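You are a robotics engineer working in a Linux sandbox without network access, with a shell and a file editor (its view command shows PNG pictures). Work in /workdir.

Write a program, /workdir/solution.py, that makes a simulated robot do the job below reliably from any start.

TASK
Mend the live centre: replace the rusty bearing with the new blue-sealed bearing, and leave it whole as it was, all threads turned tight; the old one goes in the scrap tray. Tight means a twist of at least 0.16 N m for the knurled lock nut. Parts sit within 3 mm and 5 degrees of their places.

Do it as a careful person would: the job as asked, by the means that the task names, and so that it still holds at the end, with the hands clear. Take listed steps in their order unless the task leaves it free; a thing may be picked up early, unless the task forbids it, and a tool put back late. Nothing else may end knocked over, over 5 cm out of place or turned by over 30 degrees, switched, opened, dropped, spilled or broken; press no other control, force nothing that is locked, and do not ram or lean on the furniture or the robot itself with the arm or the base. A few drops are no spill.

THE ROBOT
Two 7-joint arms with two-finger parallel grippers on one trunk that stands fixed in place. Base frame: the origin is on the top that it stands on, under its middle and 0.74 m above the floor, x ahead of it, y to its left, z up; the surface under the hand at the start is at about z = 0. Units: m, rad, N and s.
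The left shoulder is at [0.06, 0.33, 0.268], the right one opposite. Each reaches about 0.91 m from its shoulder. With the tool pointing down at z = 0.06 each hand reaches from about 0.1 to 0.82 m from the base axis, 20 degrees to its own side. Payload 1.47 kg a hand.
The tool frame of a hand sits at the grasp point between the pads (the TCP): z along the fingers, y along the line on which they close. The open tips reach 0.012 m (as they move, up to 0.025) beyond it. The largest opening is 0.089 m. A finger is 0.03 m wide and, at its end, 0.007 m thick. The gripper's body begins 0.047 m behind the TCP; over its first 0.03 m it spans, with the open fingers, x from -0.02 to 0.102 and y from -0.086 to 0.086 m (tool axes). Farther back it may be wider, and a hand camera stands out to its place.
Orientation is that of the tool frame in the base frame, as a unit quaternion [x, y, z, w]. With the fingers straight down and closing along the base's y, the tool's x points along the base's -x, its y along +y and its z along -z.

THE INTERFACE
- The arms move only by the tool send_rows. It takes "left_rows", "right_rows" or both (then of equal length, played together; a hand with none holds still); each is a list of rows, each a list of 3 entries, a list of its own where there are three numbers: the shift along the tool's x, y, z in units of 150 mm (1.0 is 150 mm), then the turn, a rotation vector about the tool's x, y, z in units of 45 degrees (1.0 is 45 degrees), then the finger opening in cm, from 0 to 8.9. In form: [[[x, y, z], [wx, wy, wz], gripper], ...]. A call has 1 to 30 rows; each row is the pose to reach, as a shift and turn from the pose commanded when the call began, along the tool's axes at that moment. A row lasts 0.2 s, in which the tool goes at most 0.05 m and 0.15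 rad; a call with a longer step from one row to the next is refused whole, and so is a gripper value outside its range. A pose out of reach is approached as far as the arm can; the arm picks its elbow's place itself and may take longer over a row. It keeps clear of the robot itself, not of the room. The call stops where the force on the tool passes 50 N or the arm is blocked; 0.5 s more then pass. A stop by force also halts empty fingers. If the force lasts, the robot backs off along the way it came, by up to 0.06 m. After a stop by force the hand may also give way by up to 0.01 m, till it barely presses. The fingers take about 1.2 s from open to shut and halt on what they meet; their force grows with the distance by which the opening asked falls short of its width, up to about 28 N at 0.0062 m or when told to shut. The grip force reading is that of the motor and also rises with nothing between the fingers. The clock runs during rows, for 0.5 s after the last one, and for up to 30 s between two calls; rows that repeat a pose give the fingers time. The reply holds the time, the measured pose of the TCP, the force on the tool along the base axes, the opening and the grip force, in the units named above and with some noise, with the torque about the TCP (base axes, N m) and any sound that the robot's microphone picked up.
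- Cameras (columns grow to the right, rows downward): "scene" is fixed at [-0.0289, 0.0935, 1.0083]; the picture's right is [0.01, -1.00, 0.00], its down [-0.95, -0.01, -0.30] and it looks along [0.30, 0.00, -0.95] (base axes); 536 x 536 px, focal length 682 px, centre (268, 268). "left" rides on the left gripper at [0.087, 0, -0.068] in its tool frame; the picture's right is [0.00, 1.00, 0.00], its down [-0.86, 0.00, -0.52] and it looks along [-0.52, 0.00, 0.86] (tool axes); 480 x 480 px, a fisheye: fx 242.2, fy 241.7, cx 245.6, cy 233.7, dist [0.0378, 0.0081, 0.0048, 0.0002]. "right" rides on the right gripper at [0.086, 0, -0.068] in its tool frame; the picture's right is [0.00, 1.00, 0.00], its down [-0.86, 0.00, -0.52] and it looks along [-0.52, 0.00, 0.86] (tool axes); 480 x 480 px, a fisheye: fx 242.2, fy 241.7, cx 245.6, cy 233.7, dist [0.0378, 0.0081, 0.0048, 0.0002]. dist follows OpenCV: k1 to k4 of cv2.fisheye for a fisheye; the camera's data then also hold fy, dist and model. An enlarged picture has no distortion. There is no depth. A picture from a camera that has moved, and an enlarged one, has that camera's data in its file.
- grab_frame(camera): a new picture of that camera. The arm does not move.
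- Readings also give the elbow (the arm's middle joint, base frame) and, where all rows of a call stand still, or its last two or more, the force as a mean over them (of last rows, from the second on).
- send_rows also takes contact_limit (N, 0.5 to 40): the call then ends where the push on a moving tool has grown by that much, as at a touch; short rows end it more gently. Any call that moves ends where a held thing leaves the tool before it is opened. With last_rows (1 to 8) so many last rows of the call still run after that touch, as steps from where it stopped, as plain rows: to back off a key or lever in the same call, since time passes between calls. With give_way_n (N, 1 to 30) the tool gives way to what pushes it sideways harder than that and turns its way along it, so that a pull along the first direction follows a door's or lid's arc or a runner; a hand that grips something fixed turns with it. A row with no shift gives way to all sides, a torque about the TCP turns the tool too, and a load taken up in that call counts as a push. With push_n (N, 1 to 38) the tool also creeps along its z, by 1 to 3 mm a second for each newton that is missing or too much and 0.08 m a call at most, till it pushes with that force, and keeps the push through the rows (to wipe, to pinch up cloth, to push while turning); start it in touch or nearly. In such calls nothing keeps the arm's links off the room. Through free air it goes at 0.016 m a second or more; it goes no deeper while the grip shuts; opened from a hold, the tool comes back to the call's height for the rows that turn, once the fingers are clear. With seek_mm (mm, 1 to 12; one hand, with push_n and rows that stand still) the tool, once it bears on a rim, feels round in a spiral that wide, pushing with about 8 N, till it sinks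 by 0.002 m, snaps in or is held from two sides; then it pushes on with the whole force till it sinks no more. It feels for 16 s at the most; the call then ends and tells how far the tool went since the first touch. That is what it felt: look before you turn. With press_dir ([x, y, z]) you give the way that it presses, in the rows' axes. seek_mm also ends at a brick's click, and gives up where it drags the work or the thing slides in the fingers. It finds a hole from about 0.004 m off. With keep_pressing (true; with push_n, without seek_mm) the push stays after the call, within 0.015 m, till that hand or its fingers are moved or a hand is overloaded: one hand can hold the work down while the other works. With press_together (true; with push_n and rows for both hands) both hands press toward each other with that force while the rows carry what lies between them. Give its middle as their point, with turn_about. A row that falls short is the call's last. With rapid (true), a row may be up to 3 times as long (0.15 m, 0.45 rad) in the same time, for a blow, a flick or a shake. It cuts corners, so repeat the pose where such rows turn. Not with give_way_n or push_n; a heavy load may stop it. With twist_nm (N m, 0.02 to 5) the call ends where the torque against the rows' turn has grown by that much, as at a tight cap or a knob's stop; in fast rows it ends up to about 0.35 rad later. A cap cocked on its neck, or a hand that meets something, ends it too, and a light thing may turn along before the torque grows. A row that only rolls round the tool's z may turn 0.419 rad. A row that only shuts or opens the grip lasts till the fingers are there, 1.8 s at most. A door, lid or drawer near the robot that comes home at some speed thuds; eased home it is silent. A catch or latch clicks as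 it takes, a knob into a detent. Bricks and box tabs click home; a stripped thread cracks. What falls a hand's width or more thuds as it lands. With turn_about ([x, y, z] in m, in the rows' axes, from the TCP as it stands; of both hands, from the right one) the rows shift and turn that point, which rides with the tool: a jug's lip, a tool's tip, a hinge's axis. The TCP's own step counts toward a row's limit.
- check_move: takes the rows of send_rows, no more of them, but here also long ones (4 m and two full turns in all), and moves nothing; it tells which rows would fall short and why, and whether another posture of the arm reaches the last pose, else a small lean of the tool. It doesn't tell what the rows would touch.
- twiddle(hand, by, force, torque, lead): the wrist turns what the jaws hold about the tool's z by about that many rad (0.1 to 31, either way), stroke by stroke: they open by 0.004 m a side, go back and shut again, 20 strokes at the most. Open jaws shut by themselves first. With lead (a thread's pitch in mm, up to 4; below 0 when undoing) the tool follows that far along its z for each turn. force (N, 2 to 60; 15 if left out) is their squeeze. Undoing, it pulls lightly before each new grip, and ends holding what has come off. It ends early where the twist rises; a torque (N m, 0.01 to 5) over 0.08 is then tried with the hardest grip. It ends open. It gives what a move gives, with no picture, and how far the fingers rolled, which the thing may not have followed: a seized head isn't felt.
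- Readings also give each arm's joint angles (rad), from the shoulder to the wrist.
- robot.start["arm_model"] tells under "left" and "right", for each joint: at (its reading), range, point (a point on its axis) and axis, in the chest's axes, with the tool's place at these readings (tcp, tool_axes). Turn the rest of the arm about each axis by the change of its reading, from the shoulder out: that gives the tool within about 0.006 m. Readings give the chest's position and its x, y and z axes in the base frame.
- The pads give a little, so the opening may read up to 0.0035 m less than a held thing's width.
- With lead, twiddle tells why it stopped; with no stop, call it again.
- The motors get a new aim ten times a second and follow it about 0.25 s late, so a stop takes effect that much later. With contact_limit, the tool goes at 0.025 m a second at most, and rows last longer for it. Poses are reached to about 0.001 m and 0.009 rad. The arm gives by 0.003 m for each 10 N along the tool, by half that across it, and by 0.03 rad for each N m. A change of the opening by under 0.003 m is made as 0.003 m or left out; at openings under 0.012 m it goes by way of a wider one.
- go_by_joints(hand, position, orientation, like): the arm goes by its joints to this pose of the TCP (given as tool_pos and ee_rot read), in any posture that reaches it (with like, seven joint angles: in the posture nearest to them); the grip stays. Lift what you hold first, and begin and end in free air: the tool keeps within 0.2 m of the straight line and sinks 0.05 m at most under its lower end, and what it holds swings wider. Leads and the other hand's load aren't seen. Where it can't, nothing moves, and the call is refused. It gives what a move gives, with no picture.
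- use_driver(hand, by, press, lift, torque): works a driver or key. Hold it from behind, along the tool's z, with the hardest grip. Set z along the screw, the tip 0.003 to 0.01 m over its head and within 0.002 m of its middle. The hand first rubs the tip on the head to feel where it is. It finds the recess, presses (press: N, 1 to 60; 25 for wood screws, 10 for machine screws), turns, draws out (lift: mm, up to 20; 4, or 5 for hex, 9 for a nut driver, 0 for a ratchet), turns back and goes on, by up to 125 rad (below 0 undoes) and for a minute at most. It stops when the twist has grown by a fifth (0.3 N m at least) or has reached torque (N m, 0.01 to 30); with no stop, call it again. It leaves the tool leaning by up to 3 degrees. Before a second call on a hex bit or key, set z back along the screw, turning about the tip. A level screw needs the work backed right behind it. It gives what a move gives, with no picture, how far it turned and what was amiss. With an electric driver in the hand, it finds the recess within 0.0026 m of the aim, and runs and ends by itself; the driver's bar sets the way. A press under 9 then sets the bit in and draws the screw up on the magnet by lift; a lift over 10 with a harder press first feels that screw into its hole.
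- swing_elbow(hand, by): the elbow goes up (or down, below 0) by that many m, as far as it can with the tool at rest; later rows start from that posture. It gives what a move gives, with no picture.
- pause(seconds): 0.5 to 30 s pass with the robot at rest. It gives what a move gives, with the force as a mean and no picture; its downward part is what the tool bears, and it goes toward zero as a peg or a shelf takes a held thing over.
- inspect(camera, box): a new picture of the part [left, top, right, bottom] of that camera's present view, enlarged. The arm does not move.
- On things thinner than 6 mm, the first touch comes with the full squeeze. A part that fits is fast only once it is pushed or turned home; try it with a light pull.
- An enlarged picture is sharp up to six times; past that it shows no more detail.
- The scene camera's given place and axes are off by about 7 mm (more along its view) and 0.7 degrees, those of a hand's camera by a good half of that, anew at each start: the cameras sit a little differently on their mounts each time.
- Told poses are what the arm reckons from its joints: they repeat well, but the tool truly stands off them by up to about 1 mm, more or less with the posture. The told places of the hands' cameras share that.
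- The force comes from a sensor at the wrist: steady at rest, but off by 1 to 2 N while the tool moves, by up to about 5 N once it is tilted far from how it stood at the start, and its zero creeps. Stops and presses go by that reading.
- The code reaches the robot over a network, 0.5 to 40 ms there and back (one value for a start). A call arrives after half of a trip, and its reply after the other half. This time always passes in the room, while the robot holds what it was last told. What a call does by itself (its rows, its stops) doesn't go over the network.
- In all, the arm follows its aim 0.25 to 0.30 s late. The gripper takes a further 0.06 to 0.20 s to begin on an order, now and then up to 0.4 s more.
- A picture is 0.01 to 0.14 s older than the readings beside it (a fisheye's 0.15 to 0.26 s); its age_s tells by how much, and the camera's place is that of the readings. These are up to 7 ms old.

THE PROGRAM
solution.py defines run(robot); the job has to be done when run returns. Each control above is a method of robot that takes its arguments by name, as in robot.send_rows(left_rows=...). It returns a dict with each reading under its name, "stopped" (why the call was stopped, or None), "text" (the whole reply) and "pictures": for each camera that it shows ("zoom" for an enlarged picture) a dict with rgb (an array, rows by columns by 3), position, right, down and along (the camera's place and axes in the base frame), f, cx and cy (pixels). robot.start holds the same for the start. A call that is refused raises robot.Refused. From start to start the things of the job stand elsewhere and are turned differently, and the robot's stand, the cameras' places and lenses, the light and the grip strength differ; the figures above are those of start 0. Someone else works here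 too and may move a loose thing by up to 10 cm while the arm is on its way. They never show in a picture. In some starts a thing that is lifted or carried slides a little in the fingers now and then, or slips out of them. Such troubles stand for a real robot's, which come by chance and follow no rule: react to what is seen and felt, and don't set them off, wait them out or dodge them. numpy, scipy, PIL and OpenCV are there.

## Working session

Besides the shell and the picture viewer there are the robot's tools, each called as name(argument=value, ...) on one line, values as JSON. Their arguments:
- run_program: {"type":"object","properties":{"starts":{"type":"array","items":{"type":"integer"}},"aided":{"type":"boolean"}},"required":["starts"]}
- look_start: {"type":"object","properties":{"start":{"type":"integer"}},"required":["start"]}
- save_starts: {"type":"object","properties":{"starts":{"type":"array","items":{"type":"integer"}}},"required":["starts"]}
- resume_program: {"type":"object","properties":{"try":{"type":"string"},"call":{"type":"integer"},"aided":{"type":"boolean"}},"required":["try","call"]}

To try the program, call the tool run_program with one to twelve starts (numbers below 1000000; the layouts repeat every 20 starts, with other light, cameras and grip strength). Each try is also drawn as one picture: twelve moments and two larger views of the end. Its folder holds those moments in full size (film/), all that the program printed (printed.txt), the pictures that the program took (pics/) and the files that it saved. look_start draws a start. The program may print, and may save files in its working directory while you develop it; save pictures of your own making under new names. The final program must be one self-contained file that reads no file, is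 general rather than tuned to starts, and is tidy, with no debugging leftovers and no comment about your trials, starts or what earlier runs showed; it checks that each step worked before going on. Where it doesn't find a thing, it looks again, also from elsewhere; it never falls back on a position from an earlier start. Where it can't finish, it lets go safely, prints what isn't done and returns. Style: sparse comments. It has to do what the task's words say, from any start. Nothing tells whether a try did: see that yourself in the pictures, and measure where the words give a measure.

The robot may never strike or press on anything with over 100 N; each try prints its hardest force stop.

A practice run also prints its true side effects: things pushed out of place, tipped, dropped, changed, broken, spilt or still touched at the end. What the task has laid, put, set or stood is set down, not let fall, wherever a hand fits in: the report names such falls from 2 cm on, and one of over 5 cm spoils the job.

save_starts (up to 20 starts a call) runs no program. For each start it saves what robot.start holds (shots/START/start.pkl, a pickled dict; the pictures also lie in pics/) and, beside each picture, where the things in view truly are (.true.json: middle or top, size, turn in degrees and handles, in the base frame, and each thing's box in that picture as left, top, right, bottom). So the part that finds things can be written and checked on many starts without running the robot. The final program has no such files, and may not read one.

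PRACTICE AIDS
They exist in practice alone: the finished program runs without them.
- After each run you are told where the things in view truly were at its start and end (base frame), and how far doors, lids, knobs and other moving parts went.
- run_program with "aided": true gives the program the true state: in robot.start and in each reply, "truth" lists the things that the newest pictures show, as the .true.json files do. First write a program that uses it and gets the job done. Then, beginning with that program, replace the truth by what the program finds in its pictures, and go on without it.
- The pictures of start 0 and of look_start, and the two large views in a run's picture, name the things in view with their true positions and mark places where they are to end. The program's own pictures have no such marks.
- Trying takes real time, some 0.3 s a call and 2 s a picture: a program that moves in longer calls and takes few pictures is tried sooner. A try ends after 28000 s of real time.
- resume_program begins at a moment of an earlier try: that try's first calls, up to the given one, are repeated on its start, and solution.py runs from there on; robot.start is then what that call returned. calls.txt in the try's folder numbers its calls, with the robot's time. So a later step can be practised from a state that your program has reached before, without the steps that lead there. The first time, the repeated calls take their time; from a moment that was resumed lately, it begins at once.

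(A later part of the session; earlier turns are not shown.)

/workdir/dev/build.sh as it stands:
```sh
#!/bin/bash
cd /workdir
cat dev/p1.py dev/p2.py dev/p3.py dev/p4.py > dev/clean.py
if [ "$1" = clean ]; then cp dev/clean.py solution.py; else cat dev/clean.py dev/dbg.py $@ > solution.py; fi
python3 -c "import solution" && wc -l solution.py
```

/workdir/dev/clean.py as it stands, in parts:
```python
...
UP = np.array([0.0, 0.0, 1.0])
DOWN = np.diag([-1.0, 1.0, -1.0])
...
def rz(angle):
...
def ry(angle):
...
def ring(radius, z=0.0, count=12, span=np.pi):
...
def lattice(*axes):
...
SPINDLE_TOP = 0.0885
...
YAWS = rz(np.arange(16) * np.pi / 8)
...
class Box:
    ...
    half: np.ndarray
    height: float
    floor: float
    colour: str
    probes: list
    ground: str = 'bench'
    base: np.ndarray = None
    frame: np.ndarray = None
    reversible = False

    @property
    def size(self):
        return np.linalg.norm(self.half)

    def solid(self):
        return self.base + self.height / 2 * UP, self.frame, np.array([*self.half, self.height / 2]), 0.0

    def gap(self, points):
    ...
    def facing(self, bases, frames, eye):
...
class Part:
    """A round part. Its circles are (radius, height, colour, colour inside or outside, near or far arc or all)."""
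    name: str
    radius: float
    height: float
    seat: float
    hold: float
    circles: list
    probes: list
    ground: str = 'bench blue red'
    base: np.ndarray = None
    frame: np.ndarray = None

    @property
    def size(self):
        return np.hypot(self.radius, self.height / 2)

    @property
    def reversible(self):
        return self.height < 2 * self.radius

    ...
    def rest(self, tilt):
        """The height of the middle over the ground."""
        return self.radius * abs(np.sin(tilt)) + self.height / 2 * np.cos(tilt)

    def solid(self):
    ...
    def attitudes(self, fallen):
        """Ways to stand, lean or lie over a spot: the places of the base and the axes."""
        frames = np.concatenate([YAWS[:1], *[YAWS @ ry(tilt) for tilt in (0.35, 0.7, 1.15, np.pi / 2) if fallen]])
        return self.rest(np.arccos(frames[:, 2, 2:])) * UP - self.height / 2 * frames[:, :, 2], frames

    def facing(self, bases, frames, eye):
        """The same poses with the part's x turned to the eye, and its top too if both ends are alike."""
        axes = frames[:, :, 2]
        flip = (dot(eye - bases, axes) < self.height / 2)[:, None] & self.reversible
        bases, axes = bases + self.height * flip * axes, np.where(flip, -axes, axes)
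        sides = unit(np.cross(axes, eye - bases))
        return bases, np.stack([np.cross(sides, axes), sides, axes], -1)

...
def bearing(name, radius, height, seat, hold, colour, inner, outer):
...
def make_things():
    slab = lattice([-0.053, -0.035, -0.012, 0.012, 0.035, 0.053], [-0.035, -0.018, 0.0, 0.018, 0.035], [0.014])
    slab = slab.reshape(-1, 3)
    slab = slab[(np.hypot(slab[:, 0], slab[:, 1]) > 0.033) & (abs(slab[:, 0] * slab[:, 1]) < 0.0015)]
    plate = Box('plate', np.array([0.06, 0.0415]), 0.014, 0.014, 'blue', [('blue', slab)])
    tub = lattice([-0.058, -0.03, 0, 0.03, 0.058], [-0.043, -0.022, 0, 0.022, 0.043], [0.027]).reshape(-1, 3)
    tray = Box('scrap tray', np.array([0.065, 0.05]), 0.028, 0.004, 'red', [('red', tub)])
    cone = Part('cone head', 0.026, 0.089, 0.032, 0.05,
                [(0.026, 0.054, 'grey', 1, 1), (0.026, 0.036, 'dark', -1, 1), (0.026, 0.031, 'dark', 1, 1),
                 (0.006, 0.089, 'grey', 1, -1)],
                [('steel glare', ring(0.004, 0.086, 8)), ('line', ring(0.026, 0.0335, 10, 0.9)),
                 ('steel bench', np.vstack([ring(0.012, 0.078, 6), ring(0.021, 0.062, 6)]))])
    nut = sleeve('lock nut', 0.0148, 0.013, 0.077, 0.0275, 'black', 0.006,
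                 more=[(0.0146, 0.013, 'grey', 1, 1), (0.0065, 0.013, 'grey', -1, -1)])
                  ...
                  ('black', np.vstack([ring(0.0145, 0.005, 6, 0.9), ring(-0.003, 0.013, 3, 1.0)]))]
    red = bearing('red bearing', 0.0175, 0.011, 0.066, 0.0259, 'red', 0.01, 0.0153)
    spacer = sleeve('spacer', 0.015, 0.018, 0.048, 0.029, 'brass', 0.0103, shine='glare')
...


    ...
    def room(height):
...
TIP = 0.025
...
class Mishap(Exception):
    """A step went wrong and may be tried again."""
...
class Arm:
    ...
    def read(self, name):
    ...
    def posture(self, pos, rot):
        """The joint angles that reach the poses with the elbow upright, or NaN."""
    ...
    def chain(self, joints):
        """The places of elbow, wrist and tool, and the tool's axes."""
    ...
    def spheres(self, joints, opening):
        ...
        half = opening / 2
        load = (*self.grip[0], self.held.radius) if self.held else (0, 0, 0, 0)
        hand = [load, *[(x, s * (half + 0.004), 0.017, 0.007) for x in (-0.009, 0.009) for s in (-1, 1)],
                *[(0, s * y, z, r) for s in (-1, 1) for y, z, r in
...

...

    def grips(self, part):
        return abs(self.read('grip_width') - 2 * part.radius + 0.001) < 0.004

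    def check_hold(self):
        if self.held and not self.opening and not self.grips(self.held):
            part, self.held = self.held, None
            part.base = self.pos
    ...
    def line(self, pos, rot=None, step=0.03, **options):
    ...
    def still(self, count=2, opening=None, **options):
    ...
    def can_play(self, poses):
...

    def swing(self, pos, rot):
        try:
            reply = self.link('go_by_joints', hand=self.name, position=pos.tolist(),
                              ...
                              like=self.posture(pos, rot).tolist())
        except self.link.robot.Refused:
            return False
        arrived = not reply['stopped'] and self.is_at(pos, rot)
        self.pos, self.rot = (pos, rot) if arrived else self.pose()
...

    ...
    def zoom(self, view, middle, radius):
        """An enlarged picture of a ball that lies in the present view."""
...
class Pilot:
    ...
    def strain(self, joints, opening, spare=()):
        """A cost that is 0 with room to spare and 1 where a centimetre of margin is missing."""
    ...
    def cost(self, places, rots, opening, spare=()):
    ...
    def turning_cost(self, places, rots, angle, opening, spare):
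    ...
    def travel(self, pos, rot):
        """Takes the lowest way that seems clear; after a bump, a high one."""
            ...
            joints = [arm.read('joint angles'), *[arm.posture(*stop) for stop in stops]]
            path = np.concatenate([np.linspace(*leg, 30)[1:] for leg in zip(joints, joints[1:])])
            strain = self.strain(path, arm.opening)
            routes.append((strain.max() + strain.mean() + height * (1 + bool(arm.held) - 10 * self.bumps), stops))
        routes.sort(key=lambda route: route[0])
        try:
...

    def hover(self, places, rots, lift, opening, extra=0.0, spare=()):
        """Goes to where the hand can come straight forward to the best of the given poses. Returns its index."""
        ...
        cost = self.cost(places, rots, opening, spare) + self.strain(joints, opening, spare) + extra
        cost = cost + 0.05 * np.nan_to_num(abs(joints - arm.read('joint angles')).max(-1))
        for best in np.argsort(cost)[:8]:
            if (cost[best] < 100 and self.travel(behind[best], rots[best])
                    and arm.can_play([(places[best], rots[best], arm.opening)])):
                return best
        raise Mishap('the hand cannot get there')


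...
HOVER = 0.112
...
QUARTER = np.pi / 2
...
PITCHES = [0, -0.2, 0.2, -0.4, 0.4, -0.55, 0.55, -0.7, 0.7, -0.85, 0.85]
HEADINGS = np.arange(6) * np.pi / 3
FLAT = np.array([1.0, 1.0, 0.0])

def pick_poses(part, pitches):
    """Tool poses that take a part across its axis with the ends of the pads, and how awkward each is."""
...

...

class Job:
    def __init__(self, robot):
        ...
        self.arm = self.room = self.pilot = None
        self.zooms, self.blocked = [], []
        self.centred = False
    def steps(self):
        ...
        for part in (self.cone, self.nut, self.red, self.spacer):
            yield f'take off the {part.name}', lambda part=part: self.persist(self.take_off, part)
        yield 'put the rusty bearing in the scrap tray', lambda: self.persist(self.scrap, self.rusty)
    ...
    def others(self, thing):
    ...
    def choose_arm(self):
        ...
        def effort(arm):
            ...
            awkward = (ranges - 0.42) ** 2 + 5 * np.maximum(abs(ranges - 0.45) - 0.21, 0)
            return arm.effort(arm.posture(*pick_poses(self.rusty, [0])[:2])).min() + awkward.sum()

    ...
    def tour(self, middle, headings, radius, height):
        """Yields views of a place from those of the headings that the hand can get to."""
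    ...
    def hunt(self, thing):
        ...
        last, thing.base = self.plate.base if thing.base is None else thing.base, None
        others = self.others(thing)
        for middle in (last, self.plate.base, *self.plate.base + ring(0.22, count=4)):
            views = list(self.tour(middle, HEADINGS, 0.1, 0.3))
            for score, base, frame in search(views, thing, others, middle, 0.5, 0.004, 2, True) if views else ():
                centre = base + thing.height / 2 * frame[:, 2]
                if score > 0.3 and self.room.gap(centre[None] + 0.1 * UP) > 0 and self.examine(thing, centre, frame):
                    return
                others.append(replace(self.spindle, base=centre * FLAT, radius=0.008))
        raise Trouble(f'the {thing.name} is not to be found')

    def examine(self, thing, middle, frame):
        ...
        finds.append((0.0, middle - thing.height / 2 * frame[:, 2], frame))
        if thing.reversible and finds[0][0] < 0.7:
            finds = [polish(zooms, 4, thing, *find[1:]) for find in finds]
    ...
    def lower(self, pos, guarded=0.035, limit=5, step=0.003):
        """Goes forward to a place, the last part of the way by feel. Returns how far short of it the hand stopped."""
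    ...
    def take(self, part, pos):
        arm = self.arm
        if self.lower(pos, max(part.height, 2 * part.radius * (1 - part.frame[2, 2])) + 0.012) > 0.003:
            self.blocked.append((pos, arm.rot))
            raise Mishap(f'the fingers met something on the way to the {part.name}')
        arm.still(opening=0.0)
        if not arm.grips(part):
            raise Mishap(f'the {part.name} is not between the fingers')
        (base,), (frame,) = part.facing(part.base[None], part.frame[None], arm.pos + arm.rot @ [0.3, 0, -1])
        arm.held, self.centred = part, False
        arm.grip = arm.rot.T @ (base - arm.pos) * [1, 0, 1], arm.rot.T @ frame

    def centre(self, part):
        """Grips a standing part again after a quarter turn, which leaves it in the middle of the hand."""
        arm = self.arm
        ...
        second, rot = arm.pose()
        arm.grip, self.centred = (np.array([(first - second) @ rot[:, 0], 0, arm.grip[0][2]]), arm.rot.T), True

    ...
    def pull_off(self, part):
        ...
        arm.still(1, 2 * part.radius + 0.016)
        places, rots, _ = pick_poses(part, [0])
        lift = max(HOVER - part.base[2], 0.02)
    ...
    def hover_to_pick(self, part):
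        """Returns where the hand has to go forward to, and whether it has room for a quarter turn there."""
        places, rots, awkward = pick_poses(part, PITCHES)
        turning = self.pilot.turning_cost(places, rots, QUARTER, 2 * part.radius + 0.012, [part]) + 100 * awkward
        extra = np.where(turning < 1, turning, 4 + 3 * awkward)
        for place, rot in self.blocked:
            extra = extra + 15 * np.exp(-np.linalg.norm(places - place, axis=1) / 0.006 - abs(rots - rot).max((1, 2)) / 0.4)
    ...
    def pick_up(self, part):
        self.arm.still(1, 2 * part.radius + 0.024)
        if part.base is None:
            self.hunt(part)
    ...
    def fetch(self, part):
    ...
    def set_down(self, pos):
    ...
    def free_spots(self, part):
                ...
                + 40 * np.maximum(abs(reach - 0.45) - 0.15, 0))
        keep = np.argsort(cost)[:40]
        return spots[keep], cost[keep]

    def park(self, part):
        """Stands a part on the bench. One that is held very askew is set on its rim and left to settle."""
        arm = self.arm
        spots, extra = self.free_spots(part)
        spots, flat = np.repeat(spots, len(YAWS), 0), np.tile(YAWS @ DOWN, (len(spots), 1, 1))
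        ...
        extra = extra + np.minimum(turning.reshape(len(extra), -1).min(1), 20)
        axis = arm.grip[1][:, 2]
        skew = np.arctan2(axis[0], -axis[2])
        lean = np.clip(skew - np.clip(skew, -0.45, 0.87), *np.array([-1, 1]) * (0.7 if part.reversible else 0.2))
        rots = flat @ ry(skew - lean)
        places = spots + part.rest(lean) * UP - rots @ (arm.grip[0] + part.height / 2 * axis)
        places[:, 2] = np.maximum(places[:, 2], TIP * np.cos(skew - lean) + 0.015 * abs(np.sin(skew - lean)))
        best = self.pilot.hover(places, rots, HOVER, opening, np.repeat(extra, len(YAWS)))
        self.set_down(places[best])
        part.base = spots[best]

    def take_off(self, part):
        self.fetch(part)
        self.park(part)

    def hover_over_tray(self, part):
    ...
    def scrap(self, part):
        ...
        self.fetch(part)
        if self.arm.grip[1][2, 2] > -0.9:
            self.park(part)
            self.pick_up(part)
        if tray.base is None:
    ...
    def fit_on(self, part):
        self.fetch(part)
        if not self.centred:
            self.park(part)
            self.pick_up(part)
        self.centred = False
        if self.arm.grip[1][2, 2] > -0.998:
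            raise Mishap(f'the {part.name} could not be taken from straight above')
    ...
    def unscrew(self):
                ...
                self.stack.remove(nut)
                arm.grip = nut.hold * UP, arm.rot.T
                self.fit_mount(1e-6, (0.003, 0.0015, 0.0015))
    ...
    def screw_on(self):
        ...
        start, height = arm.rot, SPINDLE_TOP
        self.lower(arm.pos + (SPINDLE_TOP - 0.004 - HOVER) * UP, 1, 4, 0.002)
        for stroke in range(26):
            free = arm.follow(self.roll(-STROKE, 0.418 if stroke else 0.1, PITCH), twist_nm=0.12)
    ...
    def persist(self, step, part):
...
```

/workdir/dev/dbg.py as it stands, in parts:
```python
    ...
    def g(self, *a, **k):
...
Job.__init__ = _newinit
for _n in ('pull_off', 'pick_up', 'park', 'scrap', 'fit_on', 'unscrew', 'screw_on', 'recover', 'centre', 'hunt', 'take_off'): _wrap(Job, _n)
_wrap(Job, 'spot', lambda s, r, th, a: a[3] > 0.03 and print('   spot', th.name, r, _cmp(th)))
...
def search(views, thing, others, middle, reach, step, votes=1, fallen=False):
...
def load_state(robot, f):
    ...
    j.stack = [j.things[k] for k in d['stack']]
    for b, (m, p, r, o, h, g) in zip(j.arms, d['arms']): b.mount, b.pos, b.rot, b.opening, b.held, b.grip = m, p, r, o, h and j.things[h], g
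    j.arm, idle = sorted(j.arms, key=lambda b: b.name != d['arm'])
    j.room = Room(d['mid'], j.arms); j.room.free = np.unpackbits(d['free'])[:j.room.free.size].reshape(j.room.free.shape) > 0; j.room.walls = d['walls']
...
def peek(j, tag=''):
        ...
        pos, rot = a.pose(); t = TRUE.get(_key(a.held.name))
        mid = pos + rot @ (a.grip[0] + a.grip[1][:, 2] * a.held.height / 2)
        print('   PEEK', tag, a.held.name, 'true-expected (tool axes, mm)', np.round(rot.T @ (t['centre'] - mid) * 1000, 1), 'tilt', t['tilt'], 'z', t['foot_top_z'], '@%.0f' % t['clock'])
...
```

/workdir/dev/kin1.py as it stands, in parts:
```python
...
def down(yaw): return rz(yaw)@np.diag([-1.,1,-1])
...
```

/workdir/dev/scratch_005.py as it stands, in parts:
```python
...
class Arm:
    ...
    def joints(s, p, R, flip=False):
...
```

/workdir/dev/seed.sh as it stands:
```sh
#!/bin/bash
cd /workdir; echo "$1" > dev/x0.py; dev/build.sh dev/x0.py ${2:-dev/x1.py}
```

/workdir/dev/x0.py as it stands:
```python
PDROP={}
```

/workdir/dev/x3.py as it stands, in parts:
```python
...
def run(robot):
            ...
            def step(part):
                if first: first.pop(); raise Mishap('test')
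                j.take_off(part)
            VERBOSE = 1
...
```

```bash
cd /workdir; for k in 1 2 3 4; do cp dev/p$k.py dev/p${k}_v2.py; done; python3 - <<'E'
import re
def edit(f, pairs):
    s=open(f).read()
    for a,b in pairs:
        assert s.count(a)==1,(f,a,s.count(a))
        s=s.replace(a,b)
    open(f,'w').write(s)

edit('dev/p2.py',[
("    reversible = False\n","    squat = False\n"),
("""    ground: str = 'bench blue red'
    base: np.ndarray = None
""","""    ground: str = 'bench blue red'
    sided: bool = False
    base: np.ndarray = None
"""),
("    def reversible(self):\n","    def squat(self):\n"),
('''        """The height of the middle over the ground."""
        return self.radius * abs(np.sin(tilt)) + self.height / 2 * np.cos(tilt)
''','''        """The height of the middle over the ground. A tall part tapers, so it can lie with its tip down."""
        ends = np.maximum(np.cos(tilt), -np.cos(tilt) * (1 if self.squat else 0.2))
        return self.radius * abs(np.sin(tilt)) + self.height / 2 * ends
'''),
("""        frames = np.concatenate([YAWS[:1], *[YAWS @ ry(tilt) for tilt in (0.35, 0.7, 1.15, np.pi / 2) if fallen]])
""","""        tilts = (0.35, 0.7, 1.15, np.pi / 2) if self.squat else (1.15, np.pi / 2, 2.09)
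        frames = np.concatenate([YAWS[:1], *[YAWS @ ry(tilt) for tilt in tilts if fallen]])
"""),
("and its top too if both ends are alike","and its top too if both ends look alike"),
("[:, None] & self.reversible","[:, None] & self.squat"),
("""    red = bearing('red""","""    cone.sided = nut.sided = True
    red = bearing('red"""),
])

edit('dev/p3.py',[
("        load = (*self.grip[0], self.held.radius) if self.held else (0, 0, 0, 0)\n",
 "        load = (*self.grip[0] + 0.7 * self.held.radius * self.grip[1], self.held.radius) if self.held else (0, 0, 0, 0)\n"),
("""    def grips(self, part):
        return abs(self.read('grip_width') - 2 * part.radius + 0.001) < 0.004

    def check_hold(self):
        if self.held and not self.opening and not self.grips(self.held):
""","""    def excess(self, part, axis):
        \"\"\"How much wider the fingers stand than a part is whose axis lies so in the hand.\"\"\"
        return self.read('grip_width') - (part.height if abs(axis[1]) > 0.7 else 2 * part.radius)

    def check_hold(self):
        if self.held and not self.opening and self.excess(self.held, self.grip[1]) < -0.005:
"""),
("""    def swing(self, pos, rot):
""","""    def glide(self, pos, rot):
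        \"\"\"Goes by rows along the way that the joints would take.\"\"\"
        places, rots = self.chain(np.linspace(self.read('joint angles'), self.posture(pos, rot), 7)[1:-1])[2:]
        stops = [*zip(places, rots), (pos, rot)]
        return self.can_play([(*stop, self.opening) for stop in stops]) and all(self.line(*stop) for stop in stops)

    def swing(self, pos, rot):
"""),
("""        except self.link.robot.Refused:
            return False
""","""        except self.link.robot.Refused:
            return self.glide(pos, rot)
"""),
("np.linspace(*leg, 30)[1:] for leg","np.linspace(*leg, 30) for leg"),
("""            routes.append((strain.max() + strain.mean() + height * (1 + bool(arm.held) - 10 * self.bumps), stops))
""","""            climb = max(height, arm.pos[2], pos[2]) * (1 + 7 * bool(arm.held) - 20 * self.bumps)
            routes.append((strain.max() + strain.mean() + climb + 0.01 * len(stops), stops))
"""),
("""        cost = cost + 0.05 * np.nan_to_num(abs(joints - arm.read('joint angles')).max(-1))
        for best in np.argsort(cost)[:8]:
            if (cost[best] < 100 and self.travel(behind[best], rots[best])
                    and arm.can_play([(places[best], rots[best], arm.opening)])):
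                return best
""","""        joints = np.nan_to_num(joints)
        cost += 0.1 * abs(joints - arm.read('joint angles')).max(-1)
        for _ in range(8):
            best = np.argmin(cost)
            if cost[best] > 100:
                break
            if self.travel(behind[best], rots[best]) and arm.can_play([(places[best], rots[best], arm.opening)]):
                return best
            cost += 4 * np.exp(-abs(joints - joints[best]).max(-1) / 0.5)
            cost[best] = np.inf
"""),
])

s=open('dev/p4.py').read()
a=s.index('def pick_poses'); b=s.index('class Job')
s=s[:a]+'''def axis_in_hand(part, rots):
    """The part's axis in the tool's axes. Unless it is sided, the end nearer to the hand counts as its top."""
    axes = part.frame[:, 2] @ rots
    return axes * np.where(part.sided | (axes @ [0.3, 0, -1] > 0), 1, -1)[..., None]


def landing(part, axes):
    """The pitch at which the hand puts a part down, and the tilt at which that will rest: on foot, side or head."""
    skew, endwise = np.arctan2(axes[..., 0], -axes[..., 2]), abs(axes[..., 1]) > 0.7
    low, high, slack = (-0.45, 0.87, 0.72) if part.squat else (-0.7, 1.2, 0.2)
    lean = abs(skew - np.clip(skew, low, high))
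    tilt = np.select([endwise, lean < slack, lean < QUARTER + 0.3], [QUARTER, 0, QUARTER], np.pi)
    return np.clip(skew - np.copysign(tilt, skew), low, high) * ~endwise, tilt


def pick_poses(part, pitches=(0,), shifts=(0,)):
    """Tool poses that take a part with the ends of the pads, and how awkward each is."""
    middle, axis = part.solid()[0], part.frame[:, 2]
    tilt = np.arccos(np.clip(axis[2], -1, 1))
    headings, foot = np.arange(16) * np.pi / 8, middle + (part.hold - TIP - part.height / 2) * UP
    if np.sin(tilt) > 0.1:
        endwise = part.squat and abs(axis[2]) < 0.2
        headings = np.arctan2(axis[1], axis[0]) + QUARTER * np.arange(0, 4, 1 if endwise else 2)
        foot = middle - 0.65 * part.rest(tilt) * UP
    heading, shift, pitch = lattice(headings, shifts, pitches).reshape(-1, 3).T
    rots = rz(heading) @ DOWN @ ry(pitch)
    slope, axes = rots[:, 2, :1], axis_in_hand(part, rots)
    foot = foot + shift[:, None] * rz(heading)[:, :, 0] + UP * (0.015 * abs(slope) - 0.016 * slope ** 2)
    places = foot - TIP * rots[:, :, 2] + 0.016 * slope * rots[:, :, 0]
    skew = np.arccos(np.clip(-axes[:, 2], -1, 1))
    return places, rots, tilt + skew + landing(part, axes)[1] + abs(slope[:, 0]) / 2 + 40 * abs(shift)


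def put_poses(grip, bases, frames):
    rots = frames @ DOWN @ ry(np.arctan2(grip[1][0], -grip[1][2]))
    return bases - rots @ grip[0], rots


'''+s[b:]
open('dev/p4.py','w').write(s)
edit('dev/p4.py',[
("HEADINGS = np","SHIFTS = [0, -0.006, 0.006, -0.011, 0.011]\nHEADINGS = np"),
("self.zooms, self.blocked = [], []","self.zooms, self.blocked, self.shunned = [], [], []"),
("pick_poses(self.rusty, [0])","pick_poses(self.rusty)"),
("""        others = self.others(thing)
        for middle in (last, self.plate.base, *self.plate.base + ring(0.22, count=4)):
            views = list(self.tour(middle, HEADINGS, 0.1, 0.3))
            for score, base, frame in search(views, thing, others, middle, 0.5, 0.004, 2, True) if views else ():
                centre = base + thing.height / 2 * frame[:, 2]
                if score > 0.3 and self.room.gap(centre[None] + 0.1 * UP) > 0 and self.examine(thing, centre, frame):
                    return
                others.append(replace(self.spindle, base=centre * FLAT, radius=0.008))
""","""        others, finds = self.others(thing), []
        middles = last, self.plate.base, *self.plate.base + ring(0.25, count=4)
        for middle, least in zip(middles, (0.4, 0.3, 0.3, 0.3, 0.25, 0.2)):
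            pairs = [(view, self.arm.zoom(view, middle * FLAT, 0.16)) for view in self.tour(middle, HEADINGS, 0.1, 0.3)]
            for views, reach in zip(zip(*pairs), (0.55, 0.18)):
                finds += [(score, base + thing.height / 2 * frame[:, 2], frame)
                          for score, base, frame in search(views, thing, others, middle, reach, 0.004, 2, True)]
            finds.sort(key=lambda find: find[0])
            while finds and finds[-1][0] > least:
                _, centre, frame = finds.pop()
                if self.room.gap(centre[None] + 0.1 * UP) > 0 and self.examine(thing, centre, frame):
                    return
                others.append(replace(self.spindle, base=centre * FLAT, radius=0.008))
                finds = [find for find in finds if np.linalg.norm(find[1] - centre) > 0.015]
"""),
("if thing.reversible and finds","if thing.squat and finds"),
("""        if self.lower(pos, max(part.height, 2 * part.radius * (1 - part.frame[2, 2])) + 0.012) > 0.003:
            self.blocked.append((pos, arm.rot))
            raise Mishap(f'the fingers met something on the way to the {part.name}')
        arm.still(opening=0.0)
        if not arm.grips(part):
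            raise Mishap(f'the {part.name} is not between the fingers')
        (base,), (frame,) = part.facing(part.base[None], part.frame[None], arm.pos + arm.rot @ [0.3, 0, -1])
        arm.held, self.centred = part, False
        arm.grip = arm.rot.T @ (base - arm.pos) * [1, 0, 1], arm.rot.T @ frame
""","""        self.blocked.append((pos, arm.rot))
        if self.lower(pos, 2 * part.size + 0.01) > 0.003:
            raise Mishap(f'the fingers met something on the way to the {part.name}')
        arm.still(opening=0.0)
        axis = axis_in_hand(part, arm.rot)
        if not -0.005 < arm.excess(part, axis) < 0.0013:
            raise Mishap(f'the fingers have not closed on the {part.name} as they should')
        self.blocked.pop()
        arm.held, self.centred = part, False
        arm.grip = (part.solid()[0] - arm.pos) @ arm.rot * [1, 0, 1] - part.height / 2 * axis, axis
"""),
("arm.grip[0][2]]), arm.rot.T), True","arm.grip[0][2]]), -UP), True"),
("places, rots, _ = pick_poses(part, [0])","places, rots, _ = pick_poses(part)"),
("""        places, rots, awkward = pick_poses(part, PITCHES)
        turning = self.pilot.turning_cost(places, rots, QUARTER, 2 * part.radius + 0.012, [part]) + 100 * awkward
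        extra = np.where(turning < 1, turning, 4 + 3 * awkward)
""","""        places, rots, awkward = pick_poses(part, PITCHES, SHIFTS)
        turning = self.pilot.turning_cost(places, rots, QUARTER, 2 * part.radius + 0.012, [part]) + 100 * awkward
        sides = np.outer([-1, 1], part.radius + np.array([0.002, 0.006])).ravel()
        swept = places[:, None] + lattice([-0.012, 0.012], sides, [0.019]).reshape(-1, 3) @ rots.transpose(0, 2, 1)
        gap = np.min([other.gap(swept) for other in self.others(part)], (0, 2))
        extra = np.where(turning < 1, turning, 4 + 3 * awkward) + np.maximum(4 - 700 * gap, 0) ** 2
"""),
("        self.arm.still(1, 2 * part.radius + 0.024)\n","        self.arm.still(1, 2 * part.radius + 0.018)\n"),
("""        keep = np.argsort(cost)[:40]
""","""        for spot in self.shunned:
            cost += 20 * (np.linalg.norm(spots - spot, axis=1) < 0.05)
        keep = np.argsort(cost)[:40]
"""),
('''        """Stands a part on the bench. One that is held very askew is set on its rim and left to settle."""
        arm = self.arm
''','''        """Puts a part on the bench, as upright as the grip allows. One that is set on its rim is left to settle."""
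        arm = self.arm
'''),
("""        axis = arm.grip[1][:, 2]
        skew = np.arctan2(axis[0], -axis[2])
        lean = np.clip(skew - np.clip(skew, -0.45, 0.87), *np.array([-1, 1]) * (0.7 if part.reversible else 0.2))
        rots = flat @ ry(skew - lean)
        places = spots + part.rest(lean) * UP - rots @ (arm.grip[0] + part.height / 2 * axis)
        places[:, 2] = np.maximum(places[:, 2], TIP * np.cos(skew - lean) + 0.015 * abs(np.sin(skew - lean)))
        best = self.pilot.hover(places, rots, HOVER, opening, np.repeat(extra, len(YAWS)))
        self.set_down(places[best])
        part.base = spots[best]

    def take_off(self, part):
        self.fetch(part)
        self.park(part)
""","""        base, axis = arm.grip
        pitch, tilt = landing(part, axis)
        rots = flat @ ry(pitch)
        axes = rots @ axis
        places = spots + part.rest(np.arccos(np.clip(axes[0, 2], -1, 1))) * UP - rots @ (base + part.height / 2 * axis)
        places[:, 2] = np.maximum(places[:, 2], TIP * np.cos(pitch) + 0.015 * abs(np.sin(pitch)))
        best = self.pilot.hover(places, rots, HOVER, opening, np.repeat(extra, len(YAWS)))
        self.shunned.append(spots[best])
        self.set_down(places[best])
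        part.frame = rz(np.arctan2(axes[best, 1], axes[best, 0])) @ ry(tilt)
        part.base = self.shunned.pop() + part.rest(tilt) * UP - part.height / 2 * part.frame[:, 2]

    def put_by(self, part):
        \"\"\"Stands a part on the bench, by way of its side if it is held the wrong way round.\"\"\"
        for _ in range(4):
            self.fetch(part)
            self.park(part)
            if part.frame[2, 2] > 0.99:
                return
        raise Mishap(f'the {part.name} could not be stood up')
"""),
("self.persist(self.take_off, part)","self.persist(self.put_by, part)"),
("""        if self.arm.grip[1][2, 2] > -0.9:
            self.park(part)
""","""        if self.arm.grip[1][2] > -0.9:
            self.put_by(part)
"""),
("""        if not self.centred:
            self.park(part)
""","""        if not self.centred:
            self.put_by(part)
"""),
("if self.arm.grip[1][2, 2] > -0.998:","if self.arm.grip[1][2] > -0.998:"),
("arm.grip = nut.hold * UP, arm.rot.T","arm.grip = nut.hold * UP, -UP"),
("""        self.lower(arm.pos + (SPINDLE_TOP - 0.004 - HOVER) * UP, 1, 4, 0.002)
""","""        if self.lower(arm.pos + (nut.seat + 0.003 - HOVER) * UP, 1, 4, 0.002) < 0.004:
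            arm.grip = arm.grip[0] - nut.height * UP, UP
            raise Mishap('the lock nut slides over the thread, so it may be upside down')
"""),
])
edit('dev/dbg.py',[("'take_off')","'put_by')"),("a.grip[1][:, 2]","a.grip[1]"),
("h and j.things[h], g\n","h and j.things[h], g and (g[0], g[1][:, 2] if g[1].ndim == 2 else g[1])\n")])
edit('dev/x3.py',[("arm.grip[1][:, 2]","arm.grip[1]"),("j.take_off","j.put_by")])
E
sed -i 's/thing.reversible/thing.squat/' dev/t18.py; dev/build.sh; grep -n "reversible\|take_off\|grips" dev/clean.py
```

```text
1406 solution.py
```

```bash
cd /workdir; dev/seed.sh "PDROP={'cone':0.25,'nut':0.7}" dev/x5.py
```

```text
1439 solution.py
```

run_program(starts=[81,84,85,87,88,94,98,90], aided=true)

```text
start 81: the program ran to its end; ended at 628 s after 476 calls; force stops 0; side effects: centre bearing old was dropped, not set down; picture: runs/024_start81/film.png
truly, at the start (base frame, m): blue-sealed bearing middle [0.122, 0.196, 0.006], turned -32.0 degrees; cone head middle [0.26, 0.16, 0.076], turned -90.0 degrees; centre scrap top [0.26, -0.14, 0.004], turned -90.0 degrees; leaflet middle [0.501, 0.111, 0.133], turned -85.0 degrees; scrap tray middle [0.26, -0.14, 0.014], turned -90.0 degrees
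truly, at the end (base frame, m): blue-sealed bearing middle [0.26, 0.16, 0.042], turned -55.0 degrees; red-sealed bearing middle [0.333, -0.015, 0.006], turned -155.0 degrees; cone head middle [0.133, 0.063, 0.044], turned -136.0 degrees; knurled lock nut middle [0.277, 0.031, 0.007], turned -1.0 degrees; rusty bearing middle [0.259, -0.14, 0.01], turned -29.0 degrees; centre scrap top [0.261, -0.139, 0.004], turned -90.0 degrees; red valve middle [0.27, -0.37, 0.038], turned -90.0 degrees; yellow valve middle [0.27, -0.43, 0.038], turned -90.0 degrees; blue valve middle [0.27, -0.31, 0.038], turned -90.0 degrees; valve block middle [0.27, -0.37, 0.008], turned -90.0 degrees; scrap tray middle [0.261, -0.139, 0.014], turned -90.0 degrees; leaflet middle [0.539, -0.53, 0.133], turned -90.0 degrees
The test lets the red bearing fall at 0 of 8 [0.278 0.116 0.17 ]
Trying again: the red bearing has slipped out.
The hunt ends: red bearing at [0.297 0.116 0.02 ] tilt 0 true ([0.297, 0.115, 0.02], 0)
The test lets the red bearing fall at 2 of 6 [0.32  0.028 0.143]
Trying again: the red bearing has slipped out.
The hunt ends: red bearing at [0.335 0.081 0.006] tilt 0 true ([0.335, 0.081, 0.006], 0)
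The test lets the rusty bearing fall at 10 of 12 [ 0.262 -0.137  0.141]
Trying again: the rusty bearing has slipped out.
The hunt ends: rusty bearing at [ 0.262 -0.11   0.01 ] tilt 0 true ([0.262, -0.111, 0.01], 0)
The test lets the spacer fall at 2 of 6 [0.254 0.203 0.25 ]
Trying again: the spacer has slipped out.
Giving up: the spacer is not to be found. Not done: fit the spacer; fit the red bearing; fit the lock nut; fit the cone head.

start 84: the program ran to its end; ended at 599 s after 461 calls; force stops 0; side effects: none; picture: runs/024_start84/film.png
truly, at the start (base frame, m): blue-sealed bearing middle [0.187, 0.207, 0.006], turned 82.0 degrees; cone head middle [0.26, 0.16, 0.076], turned -90.0 degrees; centre scrap top [0.26, -0.14, 0.004], turned -90.0 degrees; leaflet middle [0.547, 0.143, 0.133], turned -83.0 degrees; scrap tray middle [0.26, -0.14, 0.014], turned -90.0 degrees; blue valve middle [0.27, -0.31, 0.038], turned -90.0 degrees
truly, at the end (base frame, m): blue-sealed bearing middle [0.187, 0.207, 0.006], turned 82.0 degrees; brass spacer middle [0.243, 0.124, 0.023], turned -82.0 degrees; red-sealed bearing middle [0.358, 0.033, 0.006], turned -112.0 degrees; cone head middle [0.111, 0.099, 0.044], turned -112.0 degrees; knurled lock nut middle [0.277, 0.031, 0.007], turned -24.0 degrees; rusty bearing middle [0.26, 0.16, 0.042], turned -88.0 degrees; centre scrap top [0.26, -0.14, 0.004], turned -90.0 degrees; scrap tray middle [0.26, -0.14, 0.014], turned -90.0 degrees; leaflet middle [0.547, 0.143, 0.133], turned -83.0 degrees
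The test lets the spacer fall at 1 of 7 [0.234 0.097 0.141]
Trying again: the spacer has slipped out.
The hunt ends: spacer at [0.242 0.123 0.027] tilt 47 true ([0.243, 0.124, 0.023], 0)
Trying again: the fingers met something on the way to the spacer.
The hunt ends: spacer at [0.242 0.124 0.027] tilt 71 true ([0.243, 0.124, 0.023], 0)
Trying again: the fingers met something on the way to the spacer.
The hunt ends: spacer at [0.241 0.123 0.027] tilt 43 true ([0.243, 0.124, 0.023], 0)
Trying again: the fingers met something on the way to the spacer.
The hunt ends: spacer at [0.242 0.124 0.027] tilt 41 true ([0.243, 0.124, 0.023], 0)
Trying again: the fingers met something on the way to the spacer.
The hunt ends: spacer at [0.242 0.124 0.028] tilt 42 true ([0.243, 0.124, 0.023], 0)
Trying again: the fingers met something on the way to the spacer.
The hunt ends: spacer at [0.241 0.123 0.029] tilt 48 true ([0.243, 0.124, 0.023], 0)
Trying again: the fingers met something on the way to the spacer.
Giving up: the spacer could not be handled. Not done: take off the spacer; put the rusty bearing in the scrap tray; fit the blue bearing; fit the spac

start 85: the program ran to its end; ended at 1035 s after 732 calls; force stops 0; side effects: none; picture: runs/024_start85/film.png
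truly, at the start (base frame, m): blue-sealed bearing middle [0.102, 0.205, 0.006], turned 125.0 degrees; cone head middle [0.21, 0.01, 0.076], turned -90.0 degrees; centre scrap top [0.21, -0.29, 0.004], turned -90.0 degrees; leaflet middle [0.508, 0.06, 0.133], turned -85.0 degrees; scrap tray middle [0.21, -0.29, 0.014], turned -90.0 degrees
truly, at the end (base frame, m): blue-sealed bearing middle [0.21, 0.01, 0.042], turned 78.0 degrees; cone head middle [0.211, 0.01, 0.076], turned -90.0 degrees; rusty bearing middle [0.214, -0.289, 0.01], turned -44.0 degrees; centre scrap top [0.21, -0.29, 0.004], turned -90.0 degrees; leaflet middle [0.508, 0.06, 0.133], turned -85.0 degrees; scrap tray middle [0.21, -0.29, 0.014], turned -90.0 degrees
The test lets the lock nut fall at 0 of 6 [0.176 0.036 0.14 ]
Trying again: the lock nut has slipped out.
The hunt ends: lock nut at [0.168 0.041 0.021] tilt 19 true ([0.169, 0.041, 0.021], 0)
The test lets the lock nut fall at 4 of 5 [0.094 0.102 0.138]
Trying again: the lock nut has slipped out.
The hunt ends: lock nut at [0.084 0.113 0.006] tilt 0 true ([0.085, 0.113, 0.007], 180)
The test lets the red bearing fall at 3 of 7 [ 0.28  -0.081  0.138]
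Trying again: the red bearing has slipped out.
The hunt ends: red bearing at [ 0.235 -0.09   0.006] tilt 0 true ([0.21, 0.01, 0.072], 0)
The test lets the red bearing fall at 4 of 4 [ 0.307 -0.117  0.138]
Trying again: the red bearing has slipped out.
The hunt ends: red bearing at [ 0.32  -0.142  0.006] tilt 0 true ([0.32, -0.141, 0.006], 0)
Trying again: the fingers have not closed on the spacer as they should.
The hunt ends: spacer at [0.354 0.085 0.009] tilt 0 true ([0.355, 0.085, 0.009], 0)
Trying again: the lock nut has slipped out.
The hunt ends: lock nut at [0.043 0.06  0.006] tilt 0 true ([0.044, 0.059, 0.007], 0)
The lock nut has taken 0.43 N m.
The live centre is mended.

start 87: the program ran to its end; ended at 991 s after 706 calls; force stops 0; side effects: none; picture: runs/024_start87/film.png
truly, at the start (base frame, m): blue-sealed bearing middle [0.038, 0.796, 0.006], turned -71.0 degrees; cone head middle [0.21, 0.51, 0.076], turned -90.0 degrees; centre scrap top [0.21, 0.21, 0.004], turned -90.0 degrees; leaflet middle [0.489, -0.18, 0.133], turned -90.0 degrees; blue valve middle [0.22, 0.04, 0.038], turned -90.0 degrees; red valve middle [0.22, -0.02, 0.038], turned -90.0 degrees; yellow valve middle [0.22, -0.08, 0.038], turned -90.0 degrees; valve block middle [0.22, -0.02, 0.008], turned -90.0 degrees; scrap tray middle [0.21, 0.21, 0.014], turned -90.0 degrees
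truly, at the end (base frame, m): blue-sealed bearing middle [0.21, 0.51, 0.042], turned -93.0 degrees; brass spacer middle [0.21, 0.51, 0.057], turned -131.0 degrees; red-sealed bearing middle [0.21, 0.51, 0.072], turned -91.0 degrees; cone head middle [0.21, 0.511, 0.076], turned -135.0 degrees; knurled lock nut middle [0.21, 0.51, 0.084], turned -25.0 degrees; rusty bearing middle [0.211, 0.21, 0.01], turned 111.0 degrees; centre scrap top [0.21, 0.209, 0.004], turned -90.0 degrees; leaflet middle [0.444, 0.559, 0.133], turned -98.0 degrees; scrap tray middle [0.21, 0.209, 0.014], turned -90.0 degrees; leaflet middle [0.489, -0.18, 0.133], turned -90.0 degrees
The test lets the lock nut fall at 3 of 6 [0.252 0.611 0.14 ]
Trying again: the lock nut has slipped out.
The hunt ends: lock nut at [0.237 0.624 0.006] tilt 0 true ([0.237, 0.624, 0.007], 0)
The test lets the red bearing fall at 7 of 11 [0.237 0.714 0.138]
Trying again: the red bearing has slipped out.
The hunt ends: red bearing at [0.247 0.689 0.006] tilt 0 true ([0.247, 0.689, 0.006], 0)
The test lets the red bearing fall at 3 of 3 [0.243 0.759 0.138]
Trying again: the red bearing has slipped out.
The hunt ends: red bearing at [0.248 0.785 0.006] tilt 0 true ([0.247, 0.785, 0.006], 0)
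The test lets the spacer fall at 3 of 13 [0.195 0.629 0.141]
Trying again: the spacer has slipped out.
The hunt ends: spacer at [0.197 0.601 0.009] tilt 0 true ([0.197, 0.6, 0.009], 0)
The test lets the spacer fall at 2 of 13 [0.182 0.724 0.141]
Trying again: the spacer has slipped out.
The hunt ends: spacer at [0.067 0.75  0.009] tilt 0 true ([0.067, 0.749, 0.009], 180)
The test lets the lock nut fall at 1 of 6 [0.235 0.572 0.14 ]
Trying again: the lock nut has slipped out.
The hunt ends: lock nut at [0.253 0.607 0.006] tilt 0 true ([0.253, 0.606, 0.007], 0)
The lock nut has taken 0.42 N m.
The live centre is mended.

start 88: the program did not end by itself; ended at 203 s after 124 calls; force stops 0; side effects: none; picture: runs/024_start88/film.png
truly, at the start (base frame, m): blue-sealed bearing middle [0.163, 0.048, 0.006], turned -150.0 degrees; cone head middle [0.21, -0.09, 0.076], turned -90.0 degrees; centre scrap top [0.21, -0.39, 0.004], turned -90.0 degrees; leaflet middle [0.475, -0.079, 0.133], turned -106.0 degrees; blue valve middle [0.22, -0.56, 0.038], turned -90.0 degrees; red valve middle [0.22, -0.62, 0.038], turned -90.0 degrees; scrap tray middle [0.21, -0.39, 0.014], turned -90.0 degrees; leaflet middle [0.489, -0.78, 0.133], turned -90.0 degrees; valve block middle [0.22, -0.62, 0.008], turned -90.0 degrees; yellow valve middle [0.22, -0.68, 0.038], turned -90.0 degrees
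truly, at the end (base frame, m): blue-sealed bearing middle [0.163, 0.048, 0.006], turned -150.0 degrees; brass spacer middle [0.21, -0.09, 0.057], turned -90.0 degrees; red-sealed bearing middle [0.21, -0.09, 0.072], turned -90.0 degrees; cone head middle [0.283, 0.085, 0.044], turned -113.0 degrees; knurled lock nut middle [0.059, 0.058, 0.007], turned -148.0 degrees; rusty bearing middle [0.21, -0.09, 0.042], turned -90.0 degrees; centre scrap top [0.21, -0.39, 0.004], turned -90.0 degrees
The test lets the lock nut fall at 7 of 10 [0.073 0.088 0.14 ]
Trying again: the lock nut has slipped out.

start 94: the program ran to its end; ended at 674 s after 513 calls; force stops 1, the hardest at 50 N; side effects: none; picture: runs/024_start94/film.png
truly, at the start (base frame, m): blue-sealed bearing middle [0.044, 0.141, 0.006], turned 24.0 degrees; cone head middle [0.141, -0.057, 0.076], turned -45.0 degrees; centre scrap top [0.354, -0.269, 0.004], turned -45.0 degrees; leaflet middle [0.355, 0.022, 0.133], turned -35.0 degrees; scrap tray middle [0.354, -0.269, 0.014], turned -45.0 degrees; blue valve middle [0.481, -0.382, 0.038], turned -45.0 degrees; red valve middle [0.523, -0.424, 0.038], turned -45.0 degrees; valve block middle [0.523, -0.424, 0.008], turned -45.0 degrees; yellow valve middle [0.566, -0.466, 0.038], turned -45.0 degrees
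truly, at the end (base frame, m): blue-sealed bearing middle [-0.166, -0.016, 0.006], turned -135.0 degrees; brass spacer middle [-0.035, -0.129, 0.009], turned -22.0 degrees; red-sealed bearing middle [-0.118, -0.163, 0.006], turned 157.0 degrees; cone head middle [0.269, -0.155, 0.044], turned -90.0 degrees; knurled lock nut middle [-0.136, -0.091, 0.007], turned 68.0 degrees; rusty bearing middle [0.353, -0.269, 0.01], turned -180.0 degrees; centre scrap top [0.354, -0.269, 0.004], turned -45.0 degrees
The test lets the lock nut fall at 4 of 7 [ 0.015 -0.109  0.14 ]
Trying again: the lock nut has slipped out.
The hunt ends: lock nut at [ 0.061 -0.128  0.006] tilt 0 true ([0.062, -0.128, 0.007], 180)
The test lets the lock nut fall at 4 of 6 [-0.026 -0.107  0.135]
Trying again: the lock nut has slipped out.
The hunt ends: lock nut at [ 0.023 -0.141  0.006] tilt 0 true ([0.023, -0.14, 0.007], 0)
Trying again: the fingers have not closed on the lock nut as they should.
The hunt ends: lock nut at [-0.075 -0.143  0.006] tilt 0 true ([-0.076, -0.142, 0.007], 0)
The test lets the blue bearing fall at 8 of 8 [-0.035 -0.095  0.17 ]
Trying again: the blue bearing was not felt to land.
Trying again: the blue bearing could not be taken from straight above.
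Trying again: the blue bearing could not be taken from straight above.
The test lets the blue bearing fall at 2 of 6 [-0.15  -0.05   0.138]
Trying again: the blue bearing has slipped out.
The hunt ends: blue bearing at [-0.173 -0.088  0.006] tilt 0 true ([-0.173, -0.087, 0.006], 180)
Trying again: the blue bearing could not be taken from straight above.
Trying again: the blue bearing could not be taken from straight above.
Trying again: the blue bearing could not be taken from straight above.
Giving up: the blue bearing could not be handled. Not done: fit the blue bearing; fit the spacer; fit the red bearing; fit the lock nut; fit the cone

start 98: the program did not end by itself; ended at 196 s after 123 calls; force stops 0; side effects: none; picture: runs/024_start98/film.png
truly, at the start (base frame, m): blue-sealed bearing middle [0.23, 0.402, 0.006], turned 118.0 degrees; cone head middle [0.26, 0.16, 0.076], turned -90.0 degrees; centre scrap top [0.26, -0.14, 0.004], turned -90.0 degrees; leaflet middle [0.516, 0.045, 0.133], turned -89.0 degrees; scrap tray middle [0.26, -0.14, 0.014], turned -90.0 degrees
truly, at the end (base frame, m): blue-sealed bearing middle [0.23, 0.402, 0.006], turned 118.0 degrees; brass spacer middle [0.26, 0.16, 0.057], turned -90.0 degrees; red-sealed bearing middle [0.26, 0.16, 0.072], turned -90.0 degrees; cone head middle [0.357, 0.39, 0.044], turned -68.0 degrees; knurled lock nut middle [0.286, 0.001, 0.007], turned 4.0 degrees; rusty bearing middle [0.26, 0.16, 0.042], turned -90.0 degrees; centre scrap top [0.26, -0.14, 0.004], turned -90.0 degrees; scrap tray middle [0.26, -0.14, 0.014], turned -90.0 degrees; leaflet middle [0.516, 0.045, 0.133], turned -89.0 degrees; blue valve middle [0.27, -0.31, 0.038], turned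 -90.0 degrees; leaflet middle [0.539, -0.53, 0.133], turned -90.0 degrees
The test lets the lock nut fall at 6 of 6 [0.277 0.031 0.14 ]
Trying again: the lock nut has slipped out.

start 90: the program ran to its end; ended at 1106 s after 993 calls; force stops 0; side effects: none; picture: runs/024_start90/film.png
truly, at the start (base frame, m): blue-sealed bearing middle [0.169, 0.684, 0.006], turned -178.0 degrees; cone head middle [0.21, 0.51, 0.076], turned -90.0 degrees; centre scrap top [0.21, 0.21, 0.004], turned -90.0 degrees; blue valve middle [0.22, 0.04, 0.038], turned -90.0 degrees; red valve middle [0.22, -0.02, 0.038], turned -90.0 degrees; leaflet middle [0.489, -0.18, 0.133], turned -90.0 degrees; yellow valve middle [0.22, -0.08, 0.038], turned -90.0 degrees; valve block middle [0.22, -0.02, 0.008], turned -90.0 degrees; scrap tray middle [0.21, 0.21, 0.014], turned -90.0 degrees
truly, at the end (base frame, m): blue-sealed bearing middle [0.238, 1.072, 0.006], turned 6.0 degrees; brass spacer middle [0.174, 0.788, 0.009], turned -91.0 degrees; red-sealed bearing middle [0.317, 0.771, 0.006], turned 170.0 degrees; cone head middle [0.059, 0.627, 0.044], turned -68.0 degrees; knurled lock nut middle [0.24, 0.728, 0.007], turned 65.0 degrees; rusty bearing middle [0.217, 0.209, 0.01], turned 35.0 degrees; centre scrap top [0.21, 0.21, 0.004], turned -90.0 degrees; leaflet middle [0.407, 0.448, 0.133], turned -82.0 degrees; scrap tray middle [0.21, 0.21, 0.014], turned -90.0 degrees; leaflet middle [0.489, -0.18, 0.133], turned -90.0 degrees; blue valve middle [0.22, 0.04, 0.038], turned -90.0 degrees
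The test lets the lock nut fall at 1 of 9 [0.22  0.583 0.17 ]
Trying again: the lock nut has slipped out.
The hunt ends: lock nut at [0.216 0.558 0.02 ] tilt 0 true ([0.216, 0.557, 0.021], 0)
The test lets the red bearing fall at 8 of 12 [0.121 0.727 0.138]
Trying again: the red bearing has slipped out.
The hunt ends: red bearing at [0.119 0.731 0.006] tilt 0 true ([0.119, 0.73, 0.006], 180)
The test lets the red bearing fall at 2 of 4 [0.173 0.789 0.138]
Trying again: the red bearing has slipped out.
The hunt ends: red bearing at [0.155 0.803 0.006] tilt 0 true ([0.156, 0.801, 0.006], 0)
The test lets the spacer fall at 1 of 12 [0.183 0.576 0.141]
Trying again: the spacer has slipped out.
The hunt ends: spacer at [0.195 0.55  0.027] tilt 43 true ([0.196, 0.548, 0.023], 0)
Trying again: the fingers met something on the way to the spacer.
The hunt ends: spacer at [0.195 0.55  0.027] tilt 45 true ([0.196, 0.548, 0.023], 0)
Trying again: the fingers met something on the way to the spacer.
The hunt ends: spacer at [0.196 0.549 0.025] tilt 14 true ([0.196, 0.548, 0.023], 0)
The test lets the spacer fall at 0 of 9 [0.168 0.613 0.151]
Trying again: the spacer has slipped out.
The hunt ends: spacer at [0.268 0.642 0.015] tilt 90 true ([0.269, 0.64, 0.015], 90)
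Trying again: the spacer has slipped out.
The hunt ends: spacer at [0.251 0.701 0.009] tilt 0 true ([0.251, 0.7, 0.009], 0)
Trying again: the blue bearing has slipped out.
The hunt ends: blue bearing at [0.169 0.687 0.006] tilt 0 true ([0.169, 0.685, 0.006], 0)
The test lets the blue bearing fall at 6 of 8 [0.21  0.511 0.137]
Trying again: the blue bearing has slipped out.
Giving up: the blue bearing is not to be found. Not done: fit the blue bearing; fit the spacer; fit the red bearing; fit the lock nut; fit the cone he
```

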